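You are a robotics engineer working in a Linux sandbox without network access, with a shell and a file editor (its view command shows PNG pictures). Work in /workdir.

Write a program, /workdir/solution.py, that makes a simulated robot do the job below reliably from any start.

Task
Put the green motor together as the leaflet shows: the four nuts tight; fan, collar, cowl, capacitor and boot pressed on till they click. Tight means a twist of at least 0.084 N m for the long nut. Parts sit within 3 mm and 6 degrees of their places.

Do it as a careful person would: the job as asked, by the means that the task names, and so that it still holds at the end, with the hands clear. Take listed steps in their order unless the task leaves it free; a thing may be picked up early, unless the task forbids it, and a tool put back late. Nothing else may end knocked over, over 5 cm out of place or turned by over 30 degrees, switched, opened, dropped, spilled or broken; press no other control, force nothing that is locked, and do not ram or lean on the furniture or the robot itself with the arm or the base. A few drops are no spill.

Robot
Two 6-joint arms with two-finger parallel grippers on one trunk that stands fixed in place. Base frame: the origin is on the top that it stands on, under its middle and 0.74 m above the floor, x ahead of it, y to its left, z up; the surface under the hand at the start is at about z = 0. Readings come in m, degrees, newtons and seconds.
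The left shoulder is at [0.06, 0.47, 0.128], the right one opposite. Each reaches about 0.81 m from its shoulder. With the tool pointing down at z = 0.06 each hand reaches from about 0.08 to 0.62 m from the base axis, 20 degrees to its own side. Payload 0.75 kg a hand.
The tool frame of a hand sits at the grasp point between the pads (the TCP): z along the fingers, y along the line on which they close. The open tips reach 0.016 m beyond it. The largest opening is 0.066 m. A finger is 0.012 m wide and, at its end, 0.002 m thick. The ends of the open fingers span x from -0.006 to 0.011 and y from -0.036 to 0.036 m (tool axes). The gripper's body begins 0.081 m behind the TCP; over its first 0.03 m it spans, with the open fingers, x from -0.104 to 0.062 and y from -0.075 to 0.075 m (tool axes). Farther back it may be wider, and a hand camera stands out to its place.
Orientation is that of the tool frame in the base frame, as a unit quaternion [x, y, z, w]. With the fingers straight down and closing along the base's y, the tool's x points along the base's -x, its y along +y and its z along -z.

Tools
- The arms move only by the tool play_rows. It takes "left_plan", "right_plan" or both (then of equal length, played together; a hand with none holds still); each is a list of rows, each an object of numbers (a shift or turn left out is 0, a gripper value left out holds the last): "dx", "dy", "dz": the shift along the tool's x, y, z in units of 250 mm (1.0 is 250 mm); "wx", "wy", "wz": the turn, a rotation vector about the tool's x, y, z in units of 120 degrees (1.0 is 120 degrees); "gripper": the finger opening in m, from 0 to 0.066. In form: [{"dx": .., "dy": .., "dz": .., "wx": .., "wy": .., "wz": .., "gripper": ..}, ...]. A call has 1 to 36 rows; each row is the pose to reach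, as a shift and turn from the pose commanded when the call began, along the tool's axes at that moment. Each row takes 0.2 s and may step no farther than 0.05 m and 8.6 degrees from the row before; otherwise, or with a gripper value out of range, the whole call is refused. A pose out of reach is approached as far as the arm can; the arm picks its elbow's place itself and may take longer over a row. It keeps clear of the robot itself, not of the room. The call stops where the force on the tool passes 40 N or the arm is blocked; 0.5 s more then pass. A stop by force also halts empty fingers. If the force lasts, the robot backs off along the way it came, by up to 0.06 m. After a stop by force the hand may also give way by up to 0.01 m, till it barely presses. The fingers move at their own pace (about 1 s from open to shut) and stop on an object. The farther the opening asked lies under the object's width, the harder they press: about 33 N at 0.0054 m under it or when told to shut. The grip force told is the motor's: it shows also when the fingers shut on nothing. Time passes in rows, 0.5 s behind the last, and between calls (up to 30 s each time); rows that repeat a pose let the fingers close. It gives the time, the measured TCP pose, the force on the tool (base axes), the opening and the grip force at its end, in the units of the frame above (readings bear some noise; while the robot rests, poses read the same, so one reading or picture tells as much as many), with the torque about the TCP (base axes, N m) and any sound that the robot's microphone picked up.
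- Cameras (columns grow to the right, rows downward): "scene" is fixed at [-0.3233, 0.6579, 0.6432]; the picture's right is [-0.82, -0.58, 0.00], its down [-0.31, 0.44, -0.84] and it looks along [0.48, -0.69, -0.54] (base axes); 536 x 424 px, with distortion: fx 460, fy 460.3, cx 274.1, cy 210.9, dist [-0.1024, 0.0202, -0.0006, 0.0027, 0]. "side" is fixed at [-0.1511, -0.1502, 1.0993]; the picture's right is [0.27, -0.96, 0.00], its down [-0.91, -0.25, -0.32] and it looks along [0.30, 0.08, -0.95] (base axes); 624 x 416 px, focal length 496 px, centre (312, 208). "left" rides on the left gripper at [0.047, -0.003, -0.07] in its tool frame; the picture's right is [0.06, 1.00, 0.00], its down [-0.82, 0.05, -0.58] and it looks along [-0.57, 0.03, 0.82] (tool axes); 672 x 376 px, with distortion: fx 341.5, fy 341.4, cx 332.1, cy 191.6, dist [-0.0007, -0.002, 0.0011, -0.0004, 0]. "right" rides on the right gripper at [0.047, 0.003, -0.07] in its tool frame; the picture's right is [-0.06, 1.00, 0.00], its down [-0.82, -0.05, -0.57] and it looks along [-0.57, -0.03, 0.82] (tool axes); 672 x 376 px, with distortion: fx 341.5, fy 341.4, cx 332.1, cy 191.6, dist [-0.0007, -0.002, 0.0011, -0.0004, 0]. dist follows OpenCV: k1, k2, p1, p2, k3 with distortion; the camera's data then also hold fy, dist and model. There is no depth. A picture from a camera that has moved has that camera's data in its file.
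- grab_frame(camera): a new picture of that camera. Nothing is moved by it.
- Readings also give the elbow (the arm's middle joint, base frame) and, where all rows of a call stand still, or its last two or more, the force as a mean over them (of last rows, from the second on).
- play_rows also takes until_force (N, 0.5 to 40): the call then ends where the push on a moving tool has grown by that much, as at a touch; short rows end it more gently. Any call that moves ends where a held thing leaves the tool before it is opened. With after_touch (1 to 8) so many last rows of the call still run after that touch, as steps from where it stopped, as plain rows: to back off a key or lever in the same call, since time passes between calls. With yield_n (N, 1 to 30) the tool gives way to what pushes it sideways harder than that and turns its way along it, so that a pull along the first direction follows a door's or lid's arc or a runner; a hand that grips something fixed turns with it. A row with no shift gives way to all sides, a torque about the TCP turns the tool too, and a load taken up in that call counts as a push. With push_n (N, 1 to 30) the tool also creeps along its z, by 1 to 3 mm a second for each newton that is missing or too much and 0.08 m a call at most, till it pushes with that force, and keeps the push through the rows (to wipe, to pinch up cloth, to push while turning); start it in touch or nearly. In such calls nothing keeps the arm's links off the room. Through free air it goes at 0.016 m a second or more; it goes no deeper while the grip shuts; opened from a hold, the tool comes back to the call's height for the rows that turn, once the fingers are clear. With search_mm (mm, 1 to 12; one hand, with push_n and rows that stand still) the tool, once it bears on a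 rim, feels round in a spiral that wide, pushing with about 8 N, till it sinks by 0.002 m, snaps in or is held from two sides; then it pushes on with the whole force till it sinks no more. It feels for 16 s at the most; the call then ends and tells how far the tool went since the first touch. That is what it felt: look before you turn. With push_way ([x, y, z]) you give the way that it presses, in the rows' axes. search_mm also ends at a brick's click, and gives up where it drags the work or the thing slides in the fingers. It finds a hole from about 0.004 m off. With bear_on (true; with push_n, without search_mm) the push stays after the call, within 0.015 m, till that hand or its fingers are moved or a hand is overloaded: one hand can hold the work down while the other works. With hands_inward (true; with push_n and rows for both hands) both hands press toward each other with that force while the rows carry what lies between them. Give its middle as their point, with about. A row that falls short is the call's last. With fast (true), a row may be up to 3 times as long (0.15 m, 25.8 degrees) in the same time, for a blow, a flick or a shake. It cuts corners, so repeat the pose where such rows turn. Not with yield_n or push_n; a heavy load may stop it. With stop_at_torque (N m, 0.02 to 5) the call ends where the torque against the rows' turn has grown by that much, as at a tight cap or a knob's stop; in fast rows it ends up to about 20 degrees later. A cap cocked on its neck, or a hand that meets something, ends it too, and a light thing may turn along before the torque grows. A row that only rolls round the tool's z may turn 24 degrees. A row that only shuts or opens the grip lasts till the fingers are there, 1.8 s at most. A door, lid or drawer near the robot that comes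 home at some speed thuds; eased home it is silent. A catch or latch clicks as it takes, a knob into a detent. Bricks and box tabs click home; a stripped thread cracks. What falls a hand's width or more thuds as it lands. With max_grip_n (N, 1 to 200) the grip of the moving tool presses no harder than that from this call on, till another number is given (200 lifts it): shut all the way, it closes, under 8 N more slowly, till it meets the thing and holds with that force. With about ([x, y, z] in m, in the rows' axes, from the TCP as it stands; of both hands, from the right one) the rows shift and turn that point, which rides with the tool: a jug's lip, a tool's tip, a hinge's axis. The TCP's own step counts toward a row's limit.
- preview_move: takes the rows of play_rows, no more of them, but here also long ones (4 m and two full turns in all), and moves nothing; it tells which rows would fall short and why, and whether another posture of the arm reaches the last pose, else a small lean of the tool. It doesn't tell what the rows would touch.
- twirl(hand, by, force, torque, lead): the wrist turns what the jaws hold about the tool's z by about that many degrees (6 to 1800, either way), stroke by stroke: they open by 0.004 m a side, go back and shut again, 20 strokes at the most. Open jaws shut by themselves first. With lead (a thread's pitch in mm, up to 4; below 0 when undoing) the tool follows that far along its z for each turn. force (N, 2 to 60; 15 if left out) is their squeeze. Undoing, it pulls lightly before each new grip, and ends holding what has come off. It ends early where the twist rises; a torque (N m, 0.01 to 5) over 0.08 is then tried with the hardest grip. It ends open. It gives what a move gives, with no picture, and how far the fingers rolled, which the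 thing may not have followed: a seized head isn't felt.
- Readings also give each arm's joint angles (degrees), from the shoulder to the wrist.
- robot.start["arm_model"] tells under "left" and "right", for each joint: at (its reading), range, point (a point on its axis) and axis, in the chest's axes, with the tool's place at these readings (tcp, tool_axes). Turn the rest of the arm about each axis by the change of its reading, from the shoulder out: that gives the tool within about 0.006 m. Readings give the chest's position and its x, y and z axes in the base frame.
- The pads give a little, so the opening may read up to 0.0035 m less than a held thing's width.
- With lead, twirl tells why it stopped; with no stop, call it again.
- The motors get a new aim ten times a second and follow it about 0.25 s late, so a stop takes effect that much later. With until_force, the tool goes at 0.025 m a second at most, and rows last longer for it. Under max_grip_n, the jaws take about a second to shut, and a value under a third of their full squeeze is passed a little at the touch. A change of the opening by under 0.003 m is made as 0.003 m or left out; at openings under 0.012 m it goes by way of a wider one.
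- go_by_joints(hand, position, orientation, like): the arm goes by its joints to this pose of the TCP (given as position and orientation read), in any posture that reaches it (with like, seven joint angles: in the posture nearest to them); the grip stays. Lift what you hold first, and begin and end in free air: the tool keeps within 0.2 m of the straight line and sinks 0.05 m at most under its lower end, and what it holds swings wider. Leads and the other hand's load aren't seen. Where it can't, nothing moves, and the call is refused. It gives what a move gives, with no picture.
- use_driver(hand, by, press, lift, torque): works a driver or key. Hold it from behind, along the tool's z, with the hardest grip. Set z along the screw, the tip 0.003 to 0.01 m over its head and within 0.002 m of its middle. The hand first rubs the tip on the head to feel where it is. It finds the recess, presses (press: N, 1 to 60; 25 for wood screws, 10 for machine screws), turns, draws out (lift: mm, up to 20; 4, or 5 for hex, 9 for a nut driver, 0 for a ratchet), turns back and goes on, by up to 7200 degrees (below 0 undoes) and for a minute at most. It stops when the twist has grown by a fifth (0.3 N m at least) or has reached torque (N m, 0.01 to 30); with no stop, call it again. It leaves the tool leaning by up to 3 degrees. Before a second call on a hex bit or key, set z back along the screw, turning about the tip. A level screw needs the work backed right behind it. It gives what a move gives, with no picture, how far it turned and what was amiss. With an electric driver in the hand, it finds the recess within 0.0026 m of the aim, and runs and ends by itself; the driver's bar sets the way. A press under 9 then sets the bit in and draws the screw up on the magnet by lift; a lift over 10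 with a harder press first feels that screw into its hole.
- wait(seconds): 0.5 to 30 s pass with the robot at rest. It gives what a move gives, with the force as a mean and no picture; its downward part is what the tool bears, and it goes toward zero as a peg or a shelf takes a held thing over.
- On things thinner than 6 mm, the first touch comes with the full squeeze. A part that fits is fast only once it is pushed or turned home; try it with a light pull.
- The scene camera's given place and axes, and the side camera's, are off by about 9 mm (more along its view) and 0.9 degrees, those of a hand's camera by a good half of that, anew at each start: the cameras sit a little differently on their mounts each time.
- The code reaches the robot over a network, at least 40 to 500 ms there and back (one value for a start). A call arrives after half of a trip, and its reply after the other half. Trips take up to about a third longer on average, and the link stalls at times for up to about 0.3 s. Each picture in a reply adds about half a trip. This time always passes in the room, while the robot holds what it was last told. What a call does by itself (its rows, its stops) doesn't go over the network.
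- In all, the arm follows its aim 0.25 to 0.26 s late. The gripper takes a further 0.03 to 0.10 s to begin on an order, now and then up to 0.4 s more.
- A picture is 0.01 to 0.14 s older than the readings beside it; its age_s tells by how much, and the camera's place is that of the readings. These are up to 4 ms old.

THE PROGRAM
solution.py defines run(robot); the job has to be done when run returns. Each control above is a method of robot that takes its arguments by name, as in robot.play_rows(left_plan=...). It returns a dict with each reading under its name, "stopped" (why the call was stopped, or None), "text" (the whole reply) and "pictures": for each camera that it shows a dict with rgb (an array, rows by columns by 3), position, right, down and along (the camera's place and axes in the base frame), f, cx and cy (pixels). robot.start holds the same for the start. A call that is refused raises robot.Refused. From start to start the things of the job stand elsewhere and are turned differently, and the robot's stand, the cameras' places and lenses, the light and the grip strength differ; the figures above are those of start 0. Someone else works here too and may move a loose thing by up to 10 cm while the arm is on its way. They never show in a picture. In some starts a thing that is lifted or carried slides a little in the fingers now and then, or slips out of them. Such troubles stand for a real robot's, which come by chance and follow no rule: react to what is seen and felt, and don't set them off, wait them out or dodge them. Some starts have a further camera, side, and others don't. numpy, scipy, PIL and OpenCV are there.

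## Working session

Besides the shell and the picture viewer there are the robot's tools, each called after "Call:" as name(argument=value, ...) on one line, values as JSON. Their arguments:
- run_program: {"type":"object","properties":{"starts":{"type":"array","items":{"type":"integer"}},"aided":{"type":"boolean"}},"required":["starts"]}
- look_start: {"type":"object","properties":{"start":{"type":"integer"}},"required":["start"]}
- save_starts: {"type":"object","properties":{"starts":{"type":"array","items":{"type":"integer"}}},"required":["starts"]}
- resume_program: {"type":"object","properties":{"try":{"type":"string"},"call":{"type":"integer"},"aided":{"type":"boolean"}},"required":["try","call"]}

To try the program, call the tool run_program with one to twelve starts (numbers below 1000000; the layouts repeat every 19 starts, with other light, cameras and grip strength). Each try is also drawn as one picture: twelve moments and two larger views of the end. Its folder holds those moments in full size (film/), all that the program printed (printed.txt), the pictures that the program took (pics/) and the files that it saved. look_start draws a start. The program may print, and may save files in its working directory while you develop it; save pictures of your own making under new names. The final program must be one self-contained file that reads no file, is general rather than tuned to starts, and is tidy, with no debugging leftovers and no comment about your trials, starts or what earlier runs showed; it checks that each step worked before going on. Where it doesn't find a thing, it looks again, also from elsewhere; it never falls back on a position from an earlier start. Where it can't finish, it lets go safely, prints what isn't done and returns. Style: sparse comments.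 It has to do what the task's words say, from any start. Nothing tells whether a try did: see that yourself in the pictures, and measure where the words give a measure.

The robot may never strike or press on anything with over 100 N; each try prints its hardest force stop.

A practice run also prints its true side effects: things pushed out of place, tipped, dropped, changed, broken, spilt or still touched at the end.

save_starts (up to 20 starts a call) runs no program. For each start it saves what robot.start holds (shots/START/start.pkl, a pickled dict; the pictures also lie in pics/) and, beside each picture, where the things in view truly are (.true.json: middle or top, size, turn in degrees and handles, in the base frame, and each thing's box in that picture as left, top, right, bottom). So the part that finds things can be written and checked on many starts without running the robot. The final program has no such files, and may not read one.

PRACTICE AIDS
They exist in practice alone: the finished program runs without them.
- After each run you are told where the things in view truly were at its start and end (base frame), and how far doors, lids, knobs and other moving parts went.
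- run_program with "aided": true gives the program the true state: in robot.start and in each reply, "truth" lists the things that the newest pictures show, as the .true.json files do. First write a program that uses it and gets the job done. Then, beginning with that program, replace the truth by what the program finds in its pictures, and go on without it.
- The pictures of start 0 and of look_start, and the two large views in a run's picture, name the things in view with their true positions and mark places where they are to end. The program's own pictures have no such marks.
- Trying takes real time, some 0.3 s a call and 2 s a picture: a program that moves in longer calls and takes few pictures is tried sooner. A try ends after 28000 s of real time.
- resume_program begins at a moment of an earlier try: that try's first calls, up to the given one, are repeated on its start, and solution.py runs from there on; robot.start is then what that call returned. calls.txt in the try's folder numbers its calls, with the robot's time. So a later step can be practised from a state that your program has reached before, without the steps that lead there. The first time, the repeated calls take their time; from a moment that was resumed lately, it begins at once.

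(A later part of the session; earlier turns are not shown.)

Call:
run_program(starts=[124,125,126,127,128,129,130,131,132,133,134,135])

```text
start 124: the program ran to its end; ended at 1807 s after 1098 calls; force stops 0; side effects: none; picture: runs/038_start124/film.png
truly, at the start (base frame, m): cleaned rotor middle [0.23, 0.105, 0.091], turned -90.0 degrees; white grease slinger middle [0.171, 0.098, 0.004], turned -102.0 degrees; sealed motor bearing middle [0.109, -0.009, 0.004], turned -121.0 degrees; green end shield middle [0.219, 0.274, 0.012], turned -79.0 degrees; black dust seal middle [0.046, -0.109, 0.004], turned -53.0 degrees; brass spacer middle [-0.004, -0.231, 0.004], turned -92.0 degrees; long nut middle [0.035, 0.114, 0.007], turned -119.0 degrees; long nut middle [0.001, 0.161, 0.007], turned -117.0 degrees; long nut middle [0.144, 0.147, 0.007], turned -123.0 degrees; long nut middle [0.001, 0.255, 0.007], turned -71.0 degrees; yellow cooling fan middle [0.217, -0.244, 0.011], turned -79.0 degrees; red fan collar middle [0.007, -0.322, 0.005], turned -70.0 degrees; black fan cowl middle [0.306, -0.397, 0.034], turned -80.0 degrees; white motor capacitor middle [0.125, -0.187, 0.028], turned -60.0 degrees; blue capacitor boot middle [0.172, -0.331, 0.008], turned -61.0 degrees; motor leaflet middle [0.498, -0.151, 0.133], turned -92.0 degrees
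truly, at the end (base frame, m): cleaned rotor middle [0.19, -0.07, 0.097], turned -90.0 degrees; white grease slinger middle [0.19, -0.07, 0.11], turned -33.0 degrees; sealed motor bearing middle [0.19, -0.07, 0.118], turned -112.0 degrees; green end shield middle [0.19, -0.071, 0.118], turned -90.0 degrees; black dust seal middle [0.19, -0.07, 0.134], turned 62.0 degrees; brass spacer middle [0.19, -0.07, 0.142], turned -133.0 degrees; long nut middle [0.15, -0.11, 0.122], turned -81.0 degrees; long nut middle [0.23, -0.11, 0.122], turned -25.0 degrees; long nut middle [0.23, -0.03, 0.122], turned -89.0 degrees; long nut middle [0.15, -0.03, 0.122], turned 5.0 degrees; yellow cooling fan middle [0.19, -0.07, 0.158], turned 73.0 degrees; red fan collar middle [0.19, -0.07, 0.173], turned -111.0 degrees; black fan cowl middle [0.19, -0.071, 0.149], turned -24.0 degrees; white motor capacitor middle [0.19, -0.144, 0.082], turned -80.0 degrees; blue capacitor boot middle [0.19, -0.144, 0.107], turned -24.0 degrees; motor leaflet middle [0.498, -0.151, 0.133], turned -92.0 degrees
Trying again: the dust seal has slipped out of the fingers
Trying again: the fan has slipped out of the fingers
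The motor is put together.

start 125: the program ran to its end; ended at 1709 s after 999 calls; force stops 0; side effects: none; picture: runs/038_start125/film.png
truly, at the start (base frame, m): cleaned rotor middle [0.18, 0.155, 0.091], turned -90.0 degrees; white grease slinger middle [0.022, 0.137, 0.004], turned -82.0 degrees; sealed motor bearing middle [-0.059, 0.143, 0.004], turned -118.0 degrees; green end shield middle [0.293, 0.247, 0.012], turned -100.0 degrees; black dust seal middle [-0.071, -0.07, 0.004], turned -57.0 degrees; brass spacer middle [0.096, -0.234, 0.004], turned -94.0 degrees; long nut middle [0.184, 0.101, 0.007], turned -101.0 degrees; long nut middle [-0.034, 0.268, 0.007], turned -70.0 degrees; long nut middle [0.138, 0.232, 0.007], turned -70.0 degrees; long nut middle [0.119, 0.326, 0.007], turned -51.0 degrees; yellow cooling fan middle [0.018, -0.11, 0.011], turned -63.0 degrees; red fan collar middle [-0.074, -0.256, 0.005], turned -69.0 degrees; black fan cowl middle [0.204, -0.323, 0.034], turned -74.0 degrees; white motor capacitor middle [0.237, -0.133, 0.028], turned -98.0 degrees; blue capacitor boot middle [0.219, -0.205, 0.008], turned -120.0 degrees; stripped grey stator middle [0.51, 0.44, 0.024], turned -70.0 degrees
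truly, at the end (base frame, m): cleaned rotor middle [0.14, -0.02, 0.097], turned -98.0 degrees; white grease slinger middle [0.14, -0.02, 0.11], turned -112.0 degrees; sealed motor bearing middle [0.14, -0.02, 0.118], turned -88.0 degrees; green end shield middle [0.14, -0.021, 0.118], turned -180.0 degrees; black dust seal middle [0.14, -0.02, 0.134], turned 160.0 degrees; long nut middle [0.1, -0.06, 0.122], turned -103.0 degrees; long nut middle [0.1, 0.02, 0.122], turned 0.0 degrees; long nut middle [0.18, 0.02, 0.122], turned 19.0 degrees; long nut middle [0.18, -0.06, 0.122], turned -21.0 degrees; yellow cooling fan middle [0.14, -0.02, 0.158], turned -19.0 degrees; black fan cowl middle [0.14, -0.021, 0.149], turned -41.0 degrees; white motor capacitor middle [0.14, -0.094, 0.082], turned -64.0 degrees; blue capacitor boot middle [0.14, -0.094, 0.107], turned -104.0 degrees; winding wire coil middle [0.5, -0.4, 0.009], turned -70.0 degrees; stripped grey stator middle [0.51, 0.44, 0.024], turned -70.0 degrees; motor leaflet middle [0.437, -0.052, 0.133], turned -96.0 degrees
The motor is put together.

start 126: the program ran to its end; ended at 3660 s after 944 calls; force stops 0; side effects: none; picture: runs/038_start126/film.png
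truly, at the start (base frame, m): cleaned rotor middle [0.18, 0.155, 0.091], turned -90.0 degrees; white grease slinger middle [0.095, 0.072, 0.004], turned -105.0 degrees; sealed motor bearing middle [0.038, 0.093, 0.004], turned -99.0 degrees; green end shield middle [0.178, 0.283, 0.012], turned -103.0 degrees; black dust seal middle [-0.052, -0.091, 0.004], turned -81.0 degrees; brass spacer middle [-0.012, -0.108, 0.004], turned -76.0 degrees; long nut middle [0.08, 0.234, 0.007], turned -91.0 degrees; long nut middle [0.079, 0.313, 0.007], turned -69.0 degrees; long nut middle [-0.07, 0.167, 0.007], turned -57.0 degrees; long nut middle [0.023, 0.187, 0.007], turned -69.0 degrees; yellow cooling fan middle [0.194, -0.149, 0.011], turned -79.0 degrees; red fan collar middle [0.022, -0.342, 0.005], turned -122.0 degrees; black fan cowl middle [0.302, -0.263, 0.034], turned -92.0 degrees; white motor capacitor middle [0.1, -0.119, 0.028], turned -74.0 degrees; blue capacitor boot middle [0.124, -0.258, 0.008], turned -92.0 degrees; stripped grey stator middle [0.51, 0.44, 0.024], turned -70.0 degrees
truly, at the end (base frame, m): cleaned rotor middle [0.14, -0.02, 0.097], turned -99.0 degrees; white grease slinger middle [0.14, -0.021, 0.11], turned -104.0 degrees; sealed motor bearing middle [0.14, -0.02, 0.118], turned -118.0 degrees; green end shield middle [0.14, -0.02, 0.118], turned -90.0 degrees; black dust seal middle [-0.079, 0.0, 0.004], turned -87.0 degrees; brass spacer middle [-0.012, -0.108, 0.004], turned -76.0 degrees; long nut middle [0.18, 0.02, 0.122], turned -42.0 degrees; long nut middle [0.18, -0.06, 0.122], turned -34.0 degrees; long nut middle [0.1, 0.02, 0.122], turned -3.0 degrees; long nut middle [0.1, -0.06, 0.122], turned -21.0 degrees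; yellow cooling fan middle [0.194, -0.149, 0.011], turned -79.0 degrees; red fan collar middle [0.022, -0.342, 0.005], turned -122.0 degrees; black fan cowl middle [0.304, -0.264, 0.034], turned -91.0 degrees; white motor capacitor middle [0.1, -0.119, 0.028], turned -74.0 degrees; blue capacitor boot middle [0.124, -0.258, 0.008], turned -92.0 degrees; motor leaflet middle [0.413, 0.107, 0.133], turned -79.0 degrees
Trying again: the dust seal was not where it had been
Trying again: the dust seal was not where it had been
Trying again: the dust seal was not where it had been
Trying again: the dust seal is out of reach
Trying again: the dust seal was not where it had been
Trying again: the dust seal was not where it had been
Trying again: the dust seal is out of reach
Trying again: the dust seal is out of reach
Trying again: the dust seal cannot be stood up
Trying again: the dust seal cannot be stood up
Trying again: the dust seal cannot be stood up
Trying again: the dust seal cannot be stood up
Trying again: the dust seal cannot be stood up
Stopped: the dust seal cannot be stood up
Not done: dust seal, spacer, fan, collar, cowl, capacitor, boot

start 127: the program ran to its end; ended at 1407 s after 814 calls; force stops 0; side effects: none; picture: runs/038_start127/film.png
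truly, at the start (base frame, m): cleaned rotor middle [0.18, 0.155, 0.091], turned -90.0 degrees; white grease slinger middle [0.098, 0.148, 0.004], turned -126.0 degrees; sealed motor bearing middle [-0.017, 0.143, 0.004], turned -55.0 degrees; green end shield middle [0.199, 0.322, 0.012], turned -85.0 degrees; black dust seal middle [0.106, -0.261, 0.004], turned -95.0 degrees; brass spacer middle [-0.048, -0.131, 0.004], turned -57.0 degrees; long nut middle [0.025, 0.169, 0.007], turned -113.0 degrees; long nut middle [0.19, 0.225, 0.007], turned -71.0 degrees; long nut middle [0.105, 0.272, 0.007], turned -68.0 degrees; long nut middle [0.029, 0.249, 0.007], turned -121.0 degrees; yellow cooling fan middle [0.079, -0.153, 0.011], turned -70.0 degrees; red fan collar middle [-0.045, -0.288, 0.005], turned -122.0 degrees; black fan cowl middle [0.223, -0.376, 0.034], turned -73.0 degrees; white motor capacitor middle [0.181, -0.147, 0.028], turned -105.0 degrees; blue capacitor boot middle [0.009, -0.253, 0.008], turned -99.0 degrees; stripped grey stator middle [0.51, 0.44, 0.024], turned -70.0 degrees
truly, at the end (base frame, m): cleaned rotor middle [0.14, -0.02, 0.097], turned -99.0 degrees; white grease slinger middle [0.14, -0.02, 0.11], turned -175.0 degrees; sealed motor bearing middle [0.14, -0.02, 0.118], turned 3.0 degrees; green end shield middle [0.14, -0.02, 0.118], turned -89.0 degrees; black dust seal middle [0.14, -0.02, 0.134], turned -84.0 degrees; brass spacer middle [0.14, -0.02, 0.142], turned -110.0 degrees; long nut middle [0.18, 0.02, 0.122], turned -40.0 degrees; long nut middle [0.1, -0.06, 0.122], turned -20.0 degrees; long nut middle [0.1, 0.02, 0.122], turned 1.0 degrees; long nut middle [0.18, -0.06, 0.122], turned -80.0 degrees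; yellow cooling fan middle [0.14, -0.02, 0.158], turned -115.0 degrees; red fan collar middle [0.14, -0.02, 0.173], turned -152.0 degrees; black fan cowl middle [0.14, -0.02, 0.149], turned -25.0 degrees; white motor capacitor middle [0.14, -0.094, 0.082], turned -82.0 degrees; blue capacitor boot middle [0.14, -0.094, 0.107], turned -102.0 degrees; winding wire coil middle [0.5, -0.4, 0.009], turned -70.0 degrees
The motor is put together.

start 128: the program ran to its end; ended at 1550 s after 933 calls; force stops 0; side effects: none; picture: runs/038_start128/film.png
truly, at the start (base frame, m): cleaned rotor middle [0.18, 0.155, 0.091], turned -90.0 degrees; white grease slinger middle [0.047, 0.105, 0.004], turned -70.0 degrees; sealed motor bearing middle [-0.053, 0.078, 0.004], turned -80.0 degrees; green end shield middle [0.194, 0.26, 0.012], turned -89.0 degrees; black dust seal middle [-0.004, -0.108, 0.004], turned -87.0 degrees; brass spacer middle [-0.07, -0.236, 0.004], turned -73.0 degrees; long nut middle [0.12, 0.091, 0.007], turned -74.0 degrees; long nut middle [0.031, 0.176, 0.007], turned -122.0 degrees; long nut middle [-0.041, 0.141, 0.007], turned -87.0 degrees; long nut middle [0.011, 0.255, 0.007], turned -92.0 degrees; yellow cooling fan middle [0.12, -0.192, 0.011], turned -70.0 degrees; red fan collar middle [0.124, -0.327, 0.005], turned -107.0 degrees; black fan cowl middle [0.311, -0.332, 0.034], turned -80.0 degrees; white motor capacitor middle [0.203, -0.146, 0.028], turned -93.0 degrees; blue capacitor boot middle [0.179, -0.286, 0.008], turned -120.0 degrees; motor leaflet middle [0.418, 0.097, 0.133], turned -81.0 degrees
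truly, at the end (base frame, m): cleaned rotor middle [0.14, -0.02, 0.097], turned -98.0 degrees; white grease slinger middle [0.14, -0.02, 0.11], turned -89.0 degrees; green end shield middle [0.14, -0.021, 0.118], turned -90.0 degrees; black dust seal middle [0.14, -0.02, 0.134], turned 49.0 degrees; brass spacer middle [0.14, -0.02, 0.142], turned -113.0 degrees; long nut middle [0.18, 0.02, 0.122], turned -27.0 degrees; long nut middle [0.1, -0.06, 0.122], turned -81.0 degrees; long nut middle [0.1, 0.02, 0.122], turned 61.0 degrees; long nut middle [0.18, -0.06, 0.122], turned -97.0 degrees; yellow cooling fan middle [0.14, -0.02, 0.158], turned -64.0 degrees; red fan collar middle [0.14, -0.02, 0.173], turned -101.0 degrees; black fan cowl middle [0.14, -0.021, 0.149], turned 34.0 degrees; white motor capacitor middle [0.14, -0.094, 0.082], turned -72.0 degrees; blue capacitor boot middle [0.14, -0.094, 0.107], turned -93.0 degrees; motor leaflet middle [0.418, 0.097, 0.133], turned -81.0 degrees; winding wire coil middle [0.5, -0.4, 0.009], turned -70.0 degrees
Trying again: the dust seal has slipped out of the fingers
The motor is put together.

start 129: the program ran to its end; ended at 1976 s after 1075 calls; force stops 0; side effects: none; picture: runs/038_start129/film.png
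truly, at the start (base frame, m): cleaned rotor middle [0.23, 0.105, 0.091], turned -90.0 degrees; white grease slinger middle [0.105, 0.054, 0.004], turned -102.0 degrees; sealed motor bearing middle [-0.013, 0.092, 0.004], turned -88.0 degrees; green end shield middle [0.21, 0.266, 0.012], turned -54.0 degrees; black dust seal middle [0.06, -0.167, 0.004], turned -79.0 degrees; long nut middle [0.003, 0.168, 0.007], turned -91.0 degrees; long nut middle [0.028, 0.108, 0.007], turned -94.0 degrees; long nut middle [0.052, 0.188, 0.007], turned -77.0 degrees; long nut middle [0.118, 0.293, 0.007], turned -67.0 degrees; yellow cooling fan middle [0.208, -0.283, 0.011], turned -100.0 degrees; red fan collar middle [0.109, -0.334, 0.005], turned -113.0 degrees; black fan cowl middle [0.343, -0.329, 0.034], turned -65.0 degrees; white motor capacitor middle [0.287, -0.218, 0.028], turned -58.0 degrees; blue capacitor boot middle [0.227, -0.394, 0.008], turned -92.0 degrees; stripped grey stator middle [0.56, 0.39, 0.024], turned -70.0 degrees; scrap tray middle [0.22, 0.6, 0.013], turned -90.0 degrees
truly, at the end (base frame, m): cleaned rotor middle [0.19, -0.07, 0.097], turned -91.0 degrees; white grease slinger middle [0.19, -0.07, 0.11], turned -52.0 degrees; sealed motor bearing middle [0.19, -0.071, 0.118], turned -139.0 degrees; green end shield middle [0.19, -0.071, 0.118], turned -90.0 degrees; black dust seal middle [0.19, -0.07, 0.134], turned -103.0 degrees; long nut middle [0.15, -0.03, 0.122], turned 0.0 degrees; long nut middle [0.15, -0.11, 0.122], turned -84.0 degrees; long nut middle [0.23, -0.03, 0.122], turned 0.0 degrees; long nut middle [0.23, -0.11, 0.122], turned 94.0 degrees; yellow cooling fan middle [0.19, -0.07, 0.158], turned -82.0 degrees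; red fan collar middle [0.19, -0.07, 0.173], turned 91.0 degrees; black fan cowl middle [0.19, -0.071, 0.149], turned -18.0 degrees; white motor capacitor middle [0.19, -0.144, 0.082], turned -16.0 degrees; blue capacitor boot middle [0.19, -0.144, 0.107], turned -23.0 degrees; scrap tray middle [0.22, 0.6, 0.013], turned -90.0 degrees; motor leaflet middle [0.461, 0.064, 0.133], turned -103.0 degrees
Trying again: the collar has slipped out of the fingers
Trying again: the right hand was stopped on its way
Trying again: the right hand was stopped on its way
Trying again: the right hand was stopped on its way
Trying again: the right hand was stopped on its way
Trying again: the right hand was stopped on its way
Trying again: the right hand was stopped on its way
The motor is put together.

start 130: the program ran to its end; ended at 1550 s after 824 calls; force stops 0; side effects: none; picture: runs/038_start130/film.png
truly, at the start (base frame, m): cleaned rotor middle [0.18, 0.155, 0.091], turned -90.0 degrees; white grease slinger middle [0.124, 0.13, 0.004], turned -101.0 degrees; sealed motor bearing middle [-0.056, 0.087, 0.004], turned -105.0 degrees; green end shield middle [0.249, 0.272, 0.012], turned -102.0 degrees; black dust seal middle [-0.04, -0.155, 0.004], turned -83.0 degrees; long nut middle [0.012, 0.142, 0.007], turned -80.0 degrees; long nut middle [-0.042, 0.266, 0.007], turned -98.0 degrees; long nut middle [0.061, 0.226, 0.007], turned -56.0 degrees; long nut middle [0.049, 0.309, 0.007], turned -121.0 degrees; yellow cooling fan middle [0.084, -0.159, 0.011], turned -104.0 degrees; red fan collar middle [-0.049, -0.21, 0.005], turned -100.0 degrees; black fan cowl middle [0.194, -0.325, 0.034], turned -100.0 degrees; white motor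 capacitor middle [0.236, -0.085, 0.028], turned -86.0 degrees; blue capacitor boot middle [0.098, -0.246, 0.008], turned -105.0 degrees; stripped grey stator middle [0.51, 0.44, 0.024], turned -70.0 degrees; winding wire coil middle [0.5, -0.4, 0.009], turned -70.0 degrees
truly, at the end (base frame, m): cleaned rotor middle [0.14, -0.02, 0.097], turned -100.0 degrees; white grease slinger middle [0.14, -0.02, 0.11], turned -10.0 degrees; sealed motor bearing middle [0.14, -0.02, 0.118], turned 144.0 degrees; green end shield middle [0.14, -0.02, 0.118], turned -90.0 degrees; black dust seal middle [0.14, -0.02, 0.134], turned -111.0 degrees; long nut middle [0.18, 0.02, 0.122], turned -49.0 degrees; long nut middle [0.18, -0.06, 0.122], turned -32.0 degrees; long nut middle [0.1, -0.06, 0.122], turned -22.0 degrees; long nut middle [0.1, 0.02, 0.122], turned -82.0 degrees; yellow cooling fan middle [0.14, -0.02, 0.158], turned -149.0 degrees; black fan cowl middle [0.14, -0.02, 0.149], turned -71.0 degrees; white motor capacitor middle [0.14, -0.094, 0.082], turned -94.0 degrees; blue capacitor boot middle [0.14, -0.094, 0.107], turned -100.0 degrees; motor leaflet middle [0.391, -0.066, 0.133], turned -97.0 degrees; winding wire coil middle [0.5, -0.4, 0.009], turned -70.0 degrees; stripped grey stator middle [0.51, 0.44, 0.024], turned -70.0 degrees
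The motor is put together.

start 131: the program ran to its end; ended at 1424 s after 853 calls; force stops 0; side effects: none; picture: runs/038_start131/film.png
truly, at the start (base frame, m): cleaned rotor middle [0.18, 0.155, 0.091], turned -90.0 degrees; white grease slinger middle [0.114, 0.089, 0.004], turned -102.0 degrees; sealed motor bearing middle [-0.067, 0.136, 0.004], turned -97.0 degrees; green end shield middle [0.141, 0.293, 0.012], turned -87.0 degrees; black dust seal middle [-0.017, -0.218, 0.004], turned -101.0 degrees; brass spacer middle [0.068, -0.267, 0.004], turned -107.0 degrees; long nut middle [0.106, 0.185, 0.007], turned -75.0 degrees; long nut middle [0.073, 0.183, 0.007], turned -75.0 degrees; long nut middle [0.003, 0.122, 0.007], turned -70.0 degrees; long nut middle [-0.007, 0.251, 0.007], turned -107.0 degrees; yellow cooling fan middle [0.216, -0.19, 0.011], turned -94.0 degrees; red fan collar middle [-0.057, -0.224, 0.005], turned -117.0 degrees; black fan cowl middle [0.304, -0.329, 0.034], turned -52.0 degrees; white motor capacitor middle [0.168, -0.263, 0.028], turned -78.0 degrees; blue capacitor boot middle [0.059, -0.175, 0.008], turned -103.0 degrees; stripped grey stator middle [0.51, 0.44, 0.024], turned -70.0 degrees
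truly, at the end (base frame, m): cleaned rotor middle [0.14, -0.02, 0.097], turned -99.0 degrees; white grease slinger middle [0.14, -0.02, 0.11], turned -92.0 degrees; sealed motor bearing middle [0.14, -0.02, 0.118], turned -68.0 degrees; green end shield middle [0.14, -0.02, 0.118], turned -90.0 degrees; black dust seal middle [0.14, -0.02, 0.134], turned 172.0 degrees; brass spacer middle [0.14, -0.02, 0.142], turned -117.0 degrees; long nut middle [0.1, 0.02, 0.122], turned 66.0 degrees; long nut middle [0.1, -0.06, 0.122], turned 29.0 degrees; long nut middle [0.18, 0.02, 0.122], turned -48.0 degrees; long nut middle [0.18, -0.06, 0.122], turned -90.0 degrees; yellow cooling fan middle [0.14, -0.02, 0.158], turned -77.0 degrees; red fan collar middle [0.14, -0.02, 0.173], turned -147.0 degrees; black fan cowl middle [0.14, -0.02, 0.149], turned 79.0 degrees; white motor capacitor middle [0.14, -0.094, 0.082], turned -46.0 degrees; blue capacitor boot middle [0.14, -0.094, 0.107], turned -27.0 degrees; winding wire coil middle [0.5, -0.4, 0.009], turned -70.0 degrees
Trying again: the boot has slipped out of the fingers
The motor is put together.

start 132: the program ran to its end; ended at 1737 s after 942 calls; force stops 0; side effects: none; picture: runs/038_start132/film.png
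truly, at the start (base frame, m): cleaned rotor middle [0.18, 0.155, 0.091], turned -90.0 degrees; white grease slinger middle [-0.06, 0.075, 0.004], turned -106.0 degrees; sealed motor bearing middle [0.005, 0.144, 0.004], turned -61.0 degrees; green end shield middle [0.162, 0.283, 0.012], turned -56.0 degrees; black dust seal middle [-0.043, -0.141, 0.004], turned -90.0 degrees; brass spacer middle [-0.03, -0.209, 0.004], turned -89.0 degrees; long nut middle [0.048, 0.251, 0.007], turned -90.0 degrees; long nut middle [-0.046, 0.241, 0.007], turned -76.0 degrees; long nut middle [-0.052, 0.204, 0.007], turned -105.0 degrees; long nut middle [-0.008, 0.284, 0.007], turned -90.0 degrees; yellow cooling fan middle [0.073, -0.217, 0.011], turned -97.0 degrees; red fan collar middle [-0.029, -0.279, 0.005], turned -121.0 degrees; black fan cowl middle [0.309, -0.289, 0.034], turned -62.0 degrees; white motor capacitor middle [0.189, -0.161, 0.028], turned -68.0 degrees; blue capacitor boot middle [0.069, -0.32, 0.008], turned -103.0 degrees; stripped grey stator middle [0.51, 0.44, 0.024], turned -70.0 degrees
truly, at the end (base frame, m): cleaned rotor middle [0.14, -0.02, 0.097], turned -100.0 degrees; white grease slinger middle [0.14, -0.019, 0.11], turned 134.0 degrees; sealed motor bearing middle [0.14, -0.02, 0.118], turned -3.0 degrees; green end shield middle [0.14, -0.02, 0.118], turned -90.0 degrees; black dust seal middle [0.14, -0.02, 0.134], turned -157.0 degrees; long nut middle [0.18, -0.06, 0.122], turned -163.0 degrees; long nut middle [0.1, -0.06, 0.122], turned -31.0 degrees; long nut middle [0.18, 0.02, 0.122], turned 16.0 degrees; long nut middle [0.1, 0.02, 0.122], turned 5.0 degrees; yellow cooling fan middle [0.14, -0.02, 0.158], turned -101.0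 degrees; red fan collar middle [0.14, -0.02, 0.173], turned -152.0 degrees; black fan cowl middle [0.14, -0.02, 0.149], turned -18.0 degrees; white motor capacitor middle [0.14, -0.094, 0.082], turned -46.0 degrees; blue capacitor boot middle [0.14, -0.094, 0.107], turned -54.0 degrees; winding wire coil middle [0.5, -0.4, 0.009], turned -70.0 degrees; stripped grey stator middle [0.51, 0.44, 0.024], turned -70.0 degrees
Trying again: the nut has slipped out of the fingers
Trying again: the nut was not where it had been
Trying again: the nut was not where it had been
Trying again: the nut was not where it had been
Trying again: the nut was not where it had been
Trying again: the boot is not as it had been
The motor is put together.

start 133: the program ran to its end; ended at 1546 s after 1013 calls; force stops 0; side effects: none; picture: runs/038_start133/film.png
truly, at the start (base frame, m): cleaned rotor middle [0.18, 0.155, 0.091], turned -90.0 degrees; white grease slinger middle [0.033, 0.115, 0.004], turned -114.0 degrees; sealed motor bearing middle [0.105, 0.096, 0.004], turned -101.0 degrees; green end shield middle [0.226, 0.321, 0.012], turned -85.0 degrees; black dust seal middle [-0.016, -0.101, 0.004], turned -105.0 degrees; brass spacer middle [-0.076, -0.132, 0.004], turned -65.0 degrees; long nut middle [0.143, 0.234, 0.007], turned -99.0 degrees; long nut middle [0.044, 0.288, 0.007], turned -93.0 degrees; long nut middle [-0.03, 0.096, 0.007], turned -67.0 degrees; long nut middle [0.091, 0.324, 0.007], turned -66.0 degrees; yellow cooling fan middle [0.087, -0.143, 0.011], turned -81.0 degrees; red fan collar middle [0.011, -0.345, 0.005], turned -126.0 degrees; black fan cowl middle [0.232, -0.315, 0.034], turned -112.0 degrees; white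 motor capacitor middle [0.208, -0.155, 0.028], turned -60.0 degrees; blue capacitor boot middle [0.083, -0.271, 0.008], turned -61.0 degrees; winding wire coil middle [0.5, -0.4, 0.009], turned -70.0 degrees
truly, at the end (base frame, m): cleaned rotor middle [0.14, -0.02, 0.097], turned -99.0 degrees; white grease slinger middle [0.14, -0.02, 0.11], turned -137.0 degrees; sealed motor bearing middle [0.14, -0.02, 0.118], turned -140.0 degrees; green end shield middle [0.14, -0.02, 0.118], turned 0.0 degrees; black dust seal middle [0.14, -0.02, 0.134], turned -106.0 degrees; brass spacer middle [0.14, -0.02, 0.142], turned -111.0 degrees; long nut middle [0.18, 0.02, 0.122], turned -59.0 degrees; long nut middle [0.1, 0.02, 0.122], turned -53.0 degrees; long nut middle [0.1, -0.06, 0.122], turned 28.0 degrees; long nut middle [0.18, -0.06, 0.122], turned -32.0 degrees; yellow cooling fan middle [0.14, -0.02, 0.158], turned -90.0 degrees; red fan collar middle [0.14, -0.02, 0.173], turned 133.0 degrees; black fan cowl middle [0.14, -0.02, 0.149], turned -70.0 degrees; white motor capacitor middle [0.14, -0.094, 0.082], turned -38.0 degrees; blue capacitor boot middle [0.14, -0.094, 0.107], turned -53.0 degrees; winding wire coil middle [0.5, -0.4, 0.009], turned -70.0 degrees
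The motor is put together.

start 134: the program ran to its end; ended at 1288 s after 837 calls; force stops 0; side effects: none; picture: runs/038_start134/film.png
truly, at the start (base frame, m): cleaned rotor middle [0.18, 0.155, 0.091], turned -90.0 degrees; white grease slinger middle [0.148, 0.079, 0.004], turned -64.0 degrees; sealed motor bearing middle [-0.071, 0.076, 0.004], turned -93.0 degrees; green end shield middle [0.238, 0.256, 0.012], turned -88.0 degrees; black dust seal middle [0.014, -0.246, 0.004], turned -95.0 degrees; brass spacer middle [-0.022, -0.286, 0.004], turned -115.0 degrees; long nut middle [0.16, 0.233, 0.007], turned -52.0 degrees; long nut middle [-0.032, 0.155, 0.007], turned -63.0 degrees; long nut middle [0.122, 0.126, 0.007], turned -110.0 degrees; long nut middle [0.128, 0.164, 0.007], turned -124.0 degrees; yellow cooling fan middle [0.027, -0.11, 0.011], turned -96.0 degrees; red fan collar middle [0.079, -0.176, 0.005], turned -93.0 degrees; black fan cowl middle [0.207, -0.363, 0.034], turned -65.0 degrees; white motor capacitor middle [0.171, -0.179, 0.028], turned -71.0 degrees; blue capacitor boot middle [0.07, -0.266, 0.008], turned -118.0 degrees; winding wire coil middle [0.5, -0.4, 0.009], turned -70.0 degrees
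truly, at the end (base frame, m): cleaned rotor middle [0.14, -0.02, 0.097], turned -99.0 degrees; white grease slinger middle [0.14, -0.021, 0.11], turned -65.0 degrees; sealed motor bearing middle [0.14, -0.02, 0.118], turned 154.0 degrees; green end shield middle [0.14, -0.02, 0.118], turned -90.0 degrees; black dust seal middle [0.14, -0.02, 0.134], turned -133.0 degrees; brass spacer middle [0.14, -0.02, 0.142], turned -156.0 degrees; long nut middle [0.1, 0.02, 0.122], turned 7.0 degrees; long nut middle [0.18, 0.02, 0.122], turned 81.0 degrees; long nut middle [0.1, -0.06, 0.122], turned -140.0 degrees; long nut middle [0.18, -0.06, 0.122], turned 161.0 degrees; yellow cooling fan middle [0.14, -0.02, 0.158], turned -72.0 degrees; red fan collar middle [0.14, -0.02, 0.173], turned -121.0 degrees; black fan cowl middle [0.14, -0.02, 0.149], turned -27.0 degrees; white motor capacitor middle [0.14, -0.094, 0.082], turned -50.0 degrees; blue capacitor boot middle [0.14, -0.094, 0.107], turned -122.0 degrees; motor leaflet middle [0.375, -0.058, 0.133], turned -86.0 degrees
The motor is put together.

start 135: the program ran to its end; ended at 1421 s after 976 calls; force stops 0; side effects: none; picture: runs/038_start135/film.png
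truly, at the start (base frame, m): cleaned rotor middle [0.23, 0.155, 0.091], turned -90.0 degrees; white grease slinger middle [0.106, 0.034, 0.004], turned -86.0 degrees; sealed motor bearing middle [0.103, 0.094, 0.004], turned -84.0 degrees; green end shield middle [0.221, 0.268, 0.012], turned -81.0 degrees; black dust seal middle [0.177, -0.233, 0.004], turned -78.0 degrees; brass spacer middle [0.018, -0.136, 0.004], turned -104.0 degrees; long nut middle [0.034, 0.141, 0.007], turned -75.0 degrees; long nut middle [0.018, 0.251, 0.007], turned -108.0 degrees; long nut middle [0.091, 0.189, 0.007], turned -101.0 degrees; long nut middle [0.172, 0.347, 0.007], turned -96.0 degrees; yellow cooling fan middle [0.149, -0.137, 0.011], turned -84.0 degrees; red fan collar middle [0.113, -0.282, 0.005], turned -97.0 degrees; black fan cowl middle [0.342, -0.289, 0.034], turned -79.0 degrees; white motor capacitor middle [0.227, -0.17, 0.028], turned -97.0 degrees; blue capacitor boot middle [0.199, -0.335, 0.008], turned -118.0 degrees; motor leaflet middle [0.413, 0.052, 0.133], turned -85.0 degrees
truly, at the end (base frame, m): cleaned rotor middle [0.19, -0.02, 0.097], turned -110.0 degrees; white grease slinger middle [0.19, -0.02, 0.11], turned -57.0 degrees; sealed motor bearing middle [0.19, -0.02, 0.118], turned -102.0 degrees; green end shield middle [0.19, -0.02, 0.118], turned -90.0 degrees; black dust seal middle [0.19, -0.02, 0.134], turned -63.0 degrees; long nut middle [0.15, -0.06, 0.122], turned -81.0 degrees; long nut middle [0.15, 0.02, 0.122], turned -59.0 degrees; long nut middle [0.23, 0.02, 0.122], turned -48.0 degrees; long nut middle [0.23, -0.06, 0.122], turned -32.0 degrees; yellow cooling fan middle [0.19, -0.02, 0.158], turned -88.0 degrees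; red fan collar middle [0.19, -0.02, 0.173], turned -97.0 degrees; black fan cowl middle [0.19, -0.02, 0.149], turned -36.0 degrees; white motor capacitor middle [0.19, -0.094, 0.082], turned -66.0 degrees; blue capacitor boot middle [0.19, -0.094, 0.107], turned -70.0 degrees; motor leaflet middle [0.413, 0.052, 0.133], turned -85.0 degrees; winding wire coil middle [0.55, -0.4, 0.009], turned -70.0 degrees
Trying again: the left hand was stopped on its way
The motor is put together.
```

```bash
cd /workdir; ls runs/038_start126 runs/038_start126/film; head -5 runs/038_start126/calls.txt | cut -c1-250; ls runs/038_start126/pics | wc -l; for s in 129 135; do echo == $s; grep -n -i "stopp\|reach\|block" runs/038_start$s/calls.txt | grep -vi "torque\|twist\|preview" | cut -c1-230 | head -14; done; cat dev/mont.py
```

```text
runs/038_start126:
calls.txt
film
film.png
pics
printed.txt
solution.py

runs/038_start126/film:
00_0s.png
01_90s.png
02_195s.png
03_299s.png
04_463s.png
05_887s.png
06_1121s.png
07_1573s.png
08_1982s.png
09_2468s.png
10_3407s.png
11_3660s.png
1 0.9 s go_by_joints
2 1.9 s go_by_joints
3 4.3 s play_rows
4 6.6 s play_rows
5 9.6 s play_rows
536
== 129
== 135
import sys,cv2,numpy as np,os
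# mont.py out cols scale rot files...
out,cols,sc,rot=sys.argv[1],int(sys.argv[2]),float(sys.argv[3]),int(sys.argv[4])
ims=[]
for f in sys.argv[5:]:
    im=cv2.imread(f)
    if rot: im=im[::-1,::-1]
    im=cv2.resize(im,None,fx=sc,fy=sc,interpolation=cv2.INTER_CUBIC if sc>1 else cv2.INTER_AREA)
    cv2.putText(im,os.path.basename(f)[:-4],(4,14),0,0.5,(0,255,255),1); ims.append(im)
h=max(i.shape[0] for i in ims); w=max(i.shape[1] for i in ims)
ims=[cv2.copyMakeBorder(i,0,h-i.shape[0],0,w-i.shape[1],0) for i in ims]
while len(ims)%cols: ims.append(np.zeros_like(ims[0]))
cv2.imwrite(out,np.vstack([np.hstack(ims[i:i+cols]) for i in range(0,len(ims),cols)]))
```

View /workdir/runs/038_start126/film.png

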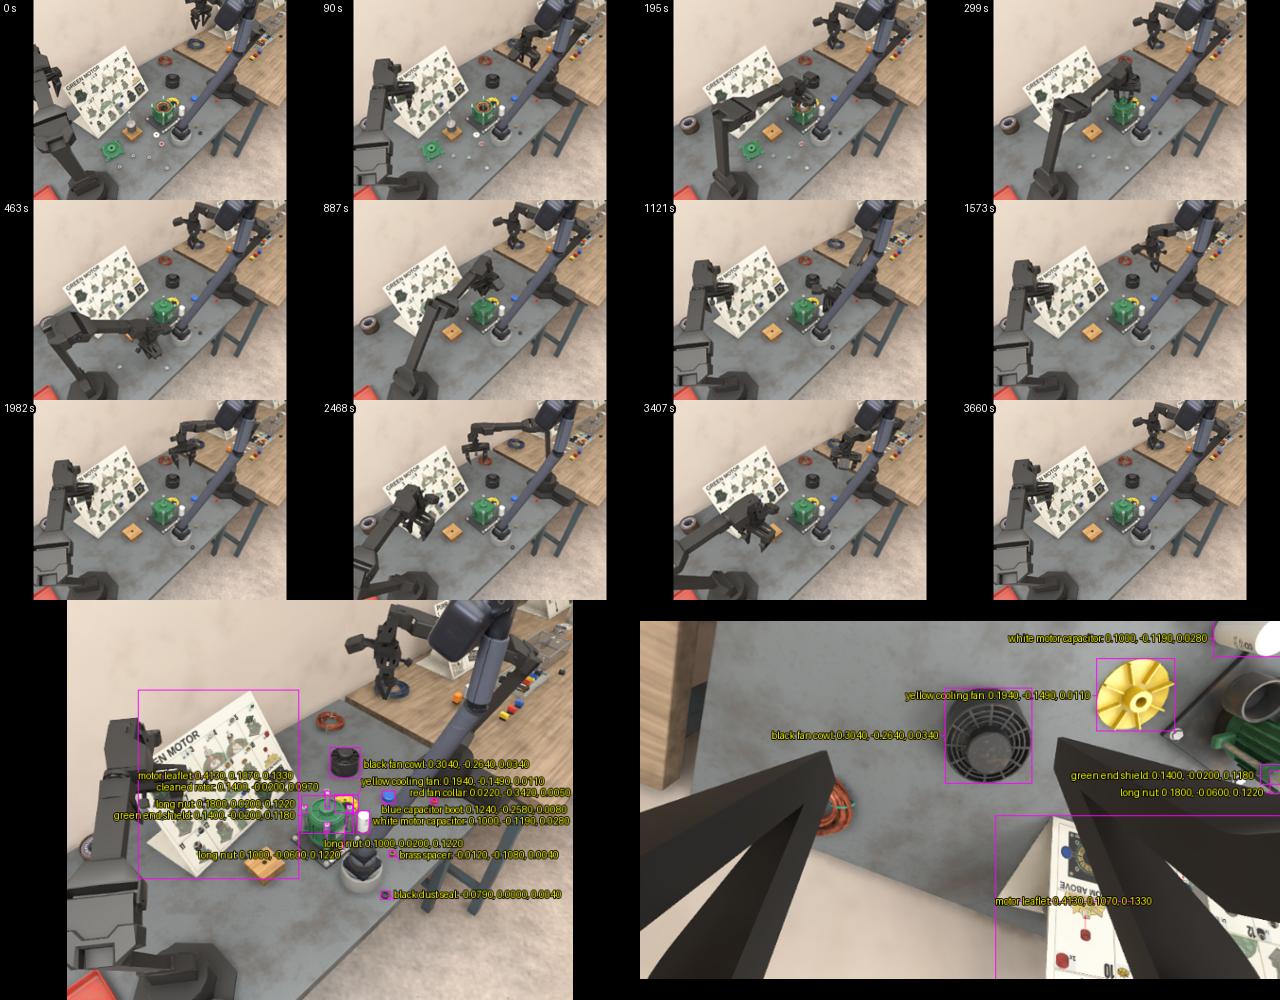

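```bash
cd /workdir; cmp solution.py /tmp/final_038.py && echo same; wc solution.py; ls runs | tail -15; cat dev/mont.py; ls runs/038_start125; ls runs/038_start125/pics | wc -l; cat runs/038_start125/printed.txt
```

```text
same
  2591  16064 131273 solution.py
037_start107
037_start108
037_start109
038_start124
038_start125
038_start126
038_start127
038_start128
038_start129
038_start130
038_start131
038_start132
038_start133
038_start134
038_start135
import sys,cv2,numpy as np,os
# mont.py out cols scale rot files...
out,cols,sc,rot=sys.argv[1],int(sys.argv[2]),float(sys.argv[3]),int(sys.argv[4])
ims=[]
for f in sys.argv[5:]:
    im=cv2.imread(f)
    if rot: im=im[::-1,::-1]
    im=cv2.resize(im,None,fx=sc,fy=sc,interpolation=cv2.INTER_CUBIC if sc>1 else cv2.INTER_AREA)
    cv2.putText(im,os.path.basename(f)[:-4],(4,14),0,0.5,(0,255,255),1); ims.append(im)
h=max(i.shape[0] for i in ims); w=max(i.shape[1] for i in ims)
ims=[cv2.copyMakeBorder(i,0,h-i.shape[0],0,w-i.shape[1],0) for i in ims]
while len(ims)%cols: ims.append(np.zeros_like(ims[0]))
cv2.imwrite(out,np.vstack([np.hstack(ims[i:i+cols]) for i in range(0,len(ims),cols)]))
calls.txt
film
film.png
pics
printed.txt
solution.py
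376
The motor is put together.
```

```bash
cd /workdir; ls runs/038_start125/pics | grep png | tr '\n' ' '; echo; ls runs/038_start125/film; wc -l runs/038_start125/calls.txt; tail -5 runs/038_start125/calls.txt; grep -n "^def \|^class \|^    def " solution.py | tr '\n' ';' | cut -c1-7000
```

```text
000_left.png 000_right.png 000_scene.png 000_side.png 007_right.png 010_right.png 012_right.png 015_right.png 017_right.png 021_left.png 024_left.png 026_left.png 029_left.png 031_left.png 036_left.png 039_right.png 042_left.png 045_right.png 048_left.png 051_right.png 053_left.png 056_left.png 058_left.png 062_left.png 066_left.png 069_left.png 071_left.png 074_left.png 081_left.png 1000_right.png 1002_right.png 1015_right.png 1017_right.png 1019_right.png 1021_right.png 1024_right.png 1026_right.png 1029_right.png 1031_right.png 1033_right.png 1038_right.png 1040_right.png 1042_right.png 1044_right.png 1056_right.png 220_left.png 222_left.png 224_left.png 227_left.png 230_left.png 233_left.png 244_left.png 246_left.png 253_left.png 255_left.png 268_left.png 270_left.png 272_left.png 276_left.png 278_left.png 281_left.png 292_left.png 294_left.png 301_left.png 303_left.png 305_left.png 307_left.png 311_left.png 313_left.png 316_left.png 327_left.png 332_left.png 334_left.png 336_left.png 339_left.png 345_left.png 347_left.png 352_left.png 354_left.png 356_left.png 359_left.png 361_left.png 364_left.png 368_left.png 380_left.png 427_left.png 431_right.png 433_right.png 439_right.png 442_right.png 444_right.png 447_right.png 449_right.png 451_right.png 500_right.png 503_left.png 507_left.png 509_left.png 512_left.png 515_left.png 517_left.png 521_left.png 525_left.png 527_left.png 575_left.png 577_left.png 587_left.png 589_left.png 591_left.png 594_left.png 596_left.png 599_left.png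 609_left.png 611_left.png 656_left.png 659_right.png 682_right.png 684_right.png 686_right.png 691_right.png 694_right.png 697_right.png 706_right.png 709_right.png 713_right.png 715_right.png 737_right.png 739_right.png 741_right.png 744_right.png 746_right.png 749_right.png 752_right.png 754_right.png 761_right.png 801_right.png 803_right.png 805_right.png 808_right.png 810_right.png 813_right.png 816_right.png 818_right.png 825_right.png 827_right.png 829_right.png 833_right.png 844_right.png 846_right.png 855_right.png 857_right.png 859_right.png 862_right.png 864_right.png 868_right.png 878_right.png 885_right.png 890_right.png 892_right.png 894_right.png 903_right.png 916_right.png 921_right.png 923_right.png 925_right.png 928_right.png 930_right.png 933_right.png 935_right.png 937_right.png 939_right.png 941_right.png 943_right.png 948_right.png 950_right.png 952_right.png 954_right.png 967_right.png 971_right.png 973_right.png 975_right.png 978_right.png 981_right.png 984_right.png 986_right.png 990_right.png 996_right.png 998_right.png 
00_0s.png
01_51s.png
02_128s.png
03_206s.png
04_296s.png
05_407s.png
06_562s.png
07_779s.png
08_1019s.png
09_1255s.png
10_1470s.png
11_1709s.png
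999 runs/038_start125/calls.txt
995 1701.5 s play_rows
996 1703.4 s play_rows
997 1704.5 s go_by_joints
998 1704.9 s grab_frame
999 1709.2 s play_rows
23:class Trouble(Exception):;29:def unit(v):;34:def turn(vector):;38:def turn_of(matrix):;42:def rx(angle):;47:def ry(angle):;52:def rz(angle):;57:def pose(place=(0, 0, 0), axes=None):;65:def inverse(matrix):;69:def carry(matrix, points):;73:def shifted(matrix, by):;77:def nudged(matrix, step):;82:def step_between(start, end):;87:def cross_matrix(v):;91:def transfer(matrix):;100:def heading(v):;104:def wrap(angle, period=360.0):;108:def lean_of(matrix):;112:def around(radius, angles, z=0.0):;127:class Chain:;130:    def __init__(self, shoulder, mirrored):;135:    def shoulder(self):;138:    def frames(self, q):;150:    def tool(self, q):;153:    def jacobian(self, q):;158:    def moments(self, q, load=0.0):;167:    def joints(self, tool):;188:class Lathe:;194:    def __init__(self, *profile, at=(0, 0), seen=True):;203:    def lines(self, eye, gap):;231:    def hides(self, points, eye):;246:    def skin(self, gap):;255:class Block:;258:    def __init__(self, corners, seen=True):;273:    def lines(self, eye, gap):;283:    def hides(self, points, eye):;289:    def skin(self, gap):;297:    def distance(self, points):;301:class Wire:;305:    def __init__(self, corners, pairs):;311:    def lines(self, eye, gap):;314:    def hides(self, points, eye):;318:class Turned:;321:    def __init__(self, solid, place):;325:    def lines(self, eye, gap):;329:    def hides(self, points, eye):;332:    def skin(self, gap):;336:def prism(corners, low, high, seen=True):;340:def box(half_x, half_y, low, high, seen=True):;344:def outline(solids, eye, gap):;352:def hidden(solids, points, eye):;359:def cloud(solids, gap):;382:def fingers(width):;390:def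 finger_edges(width):;396:def cuboid(xs, ys, zs):;410:class Kind:;418:    def __init__(self, name, solids, paint, width=0.0, tips=0.0, period=0, mass=0.0, gap=6.0, pad=PAD, squeeze=200):;432:class Stance(Kind):;435:    def __init__(self, base, turned, paint, width, tips, period):;441:class Lying(Stance):;444:    def __init__(self, base, colour, level, centre, hold=None, width=None, period=180):;453:class Inverted(Stance):;456:    def __init__(self, base, paint, tips, wall=0.0):;461:def lug(angle, start, half, low, high):;466:def housing_solids():;484:def shield_solids():;560:def on_bench(points):;564:class View:;567:    def __init__(self, picture):;578:    def bend(self, flat):;586:    def project(self, points):;589:    def pixels(self, points):;593:    def rays(self, pixels):;600:    def on_level(self, pixels, z):;604:    def inside(self, pixels, margin=3):;609:    def image(self):;612:    def sample(self, pixels):;620:    def gaps(self):;632:    def cover(self, shapes, margin=0):;645:    def tones(self):;670:    def colour(self, name):;677:    def edges(self, pixels, normals, reach, pitch=0.5):;692:    def trace(self, solids, place, others=(), spacing=3.5):;707:def direction_bins(normals, shift=0.0):;711:def ramp(value, low, high):;715:def contrast(change):;720:def screened(others, points):;729:class Fit:;735:    def __init__(self, view, solids, place, spread, reach=4.0, others=(), start=None):;745:    def settle(self, prior, reach):;777:def search(view, solids, place, spread, others=(), paint=None, count=500):;786:    def shown(steps, points):;791:    def rate(steps, width):;812:def variances(*deviations):;816:class Filter:;819:    def __init__(self):;823:    def enter(self, member, spread):;830:    def reset(self, member, spread, parent=None):;839:    def fade(self,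 span, keep, deviations):;844:    def rows(self, *blocks):;850:    def weigh(self, rows, expected, fit, blur):;861:    def correct(self, correction, certainty):;867:class Thing:;874:    def __init__(self, kind, place, state="loose"):;880:    def correct(self, step):;884:    def middle(self):;888:class Linkage:;892:    def __init__(self, side, start, estimate):;905:    def read(self, reply):;915:    def stand(self, q):;922:    def correct(self, step):;927:    def deviation(self, q):;931:    def joints(self):;935:    def tool(self):;939:    def camera(self):;942:    def slopes(self):;953:def upright(place, level=0.0):;957:def leaning(kind):;962:class World:;965:    def __init__(self):;969:    def add(self, kind, place, state="loose", spread=STANDING):;975:    def put(self, thing, kind, place, spread=STANDING, glimpse=None):;981:    def miss(self, thing):;988:    def of(self, kind, *states):;991:    def present(self):;994:    def certain(self, view):;997:    def ground(self, points, perched=False):;1005:    def gap(self, points, thing=None):;1010:    def shapes(self, view, things):;1014:    def in_front(self, view, kind, place, thing=None):;1024:    def expect(self, view, thing):;1031:    def accept(self, view, thing, fit, limit=30.0):;1042:    def match(self, view, thing, extra=0.0):;1048:    def askew(self, view, thing, level_fit):;1064:    def either_way(self, view, thing):;1079:    def calibrate_mount(self, view):;1091:    def candidates(self, view, kind, perched):;1118:    def examine(self, view, kind, spot, fallen):;1127:    def discover(self, view, kind, fallen=False):;1133:    def scan(self, view):;1172:def locate(view, kind, place, spread, others):;1179:    def paint(place):;1204:def pointing(yaw, tilt):;1209:def backed(tool, by):;1213:class Arm(Linkage):;1216:    def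 __init__(self, robot, side, estimate):;1226:    def grip(self):;1231:    def burden(self):;1235:    def home(self):;1238:    def station(self, bearing, radius, level, tilt=0.0, roll=0.0):;1243:    def take(self, reply):;1248:    def listen(self, reply):;1253:    def lag(self, q, way):;1258:    def reach(self, tool):;1263:    def sync(self):;1275:    def rows(self, commands, grip=None):;1284:    def send(self, commands, grip=None, **options):;1301:    def follow(self, path, grip=None, free=True, relax=False):;1321:    def line(self, goal, step=8.0, start=None):;1328:    def glide(self, goal, step=8.0, start=None, free=True):;1331:    def point_slopes(self, point):;1337:    def settle(self, goal, point, within, gap=0.0, tries=8):;1360:    def plunge(self, point, depth):;1366:    def wiggle(self, stuck):;1373:    def push(self, point, force):;1379:    def rolls(self, angle, pace=23.9):;1384:    def leeway(self, tool, width):;1402:    def open_to(self, width, squeeze=200):;1405:    def pinch(self, width):;1427:    def picture(self):;1433:    def aim(self, view):;1439:    def paced(self, path, speed=28.0):;1450:class Room:;1454:    def __init__(self, world, skip=()):;1460:    def clearance(self, tool, width, load=None, most=30.0):;1480:    def route(self, arm, goal, width):;1552:class Bench:;1555:    def __init__(self, robot):;1565:    def outward(self, arm, point):;1568:    def park(self, arm):;1573:    def travel(self, arm, goal, grip=None, skip=()):;1584:    def look(self, arm, discover=True):;1590:    def feel(self, view):;1624:    def study(self, view, discover=True):;1661:    def recall(self, view):;1669:    def find_more(self, view):;1687:    def enter(self, view, kind, fit):;1712:    def calibrate(self, arm):
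```

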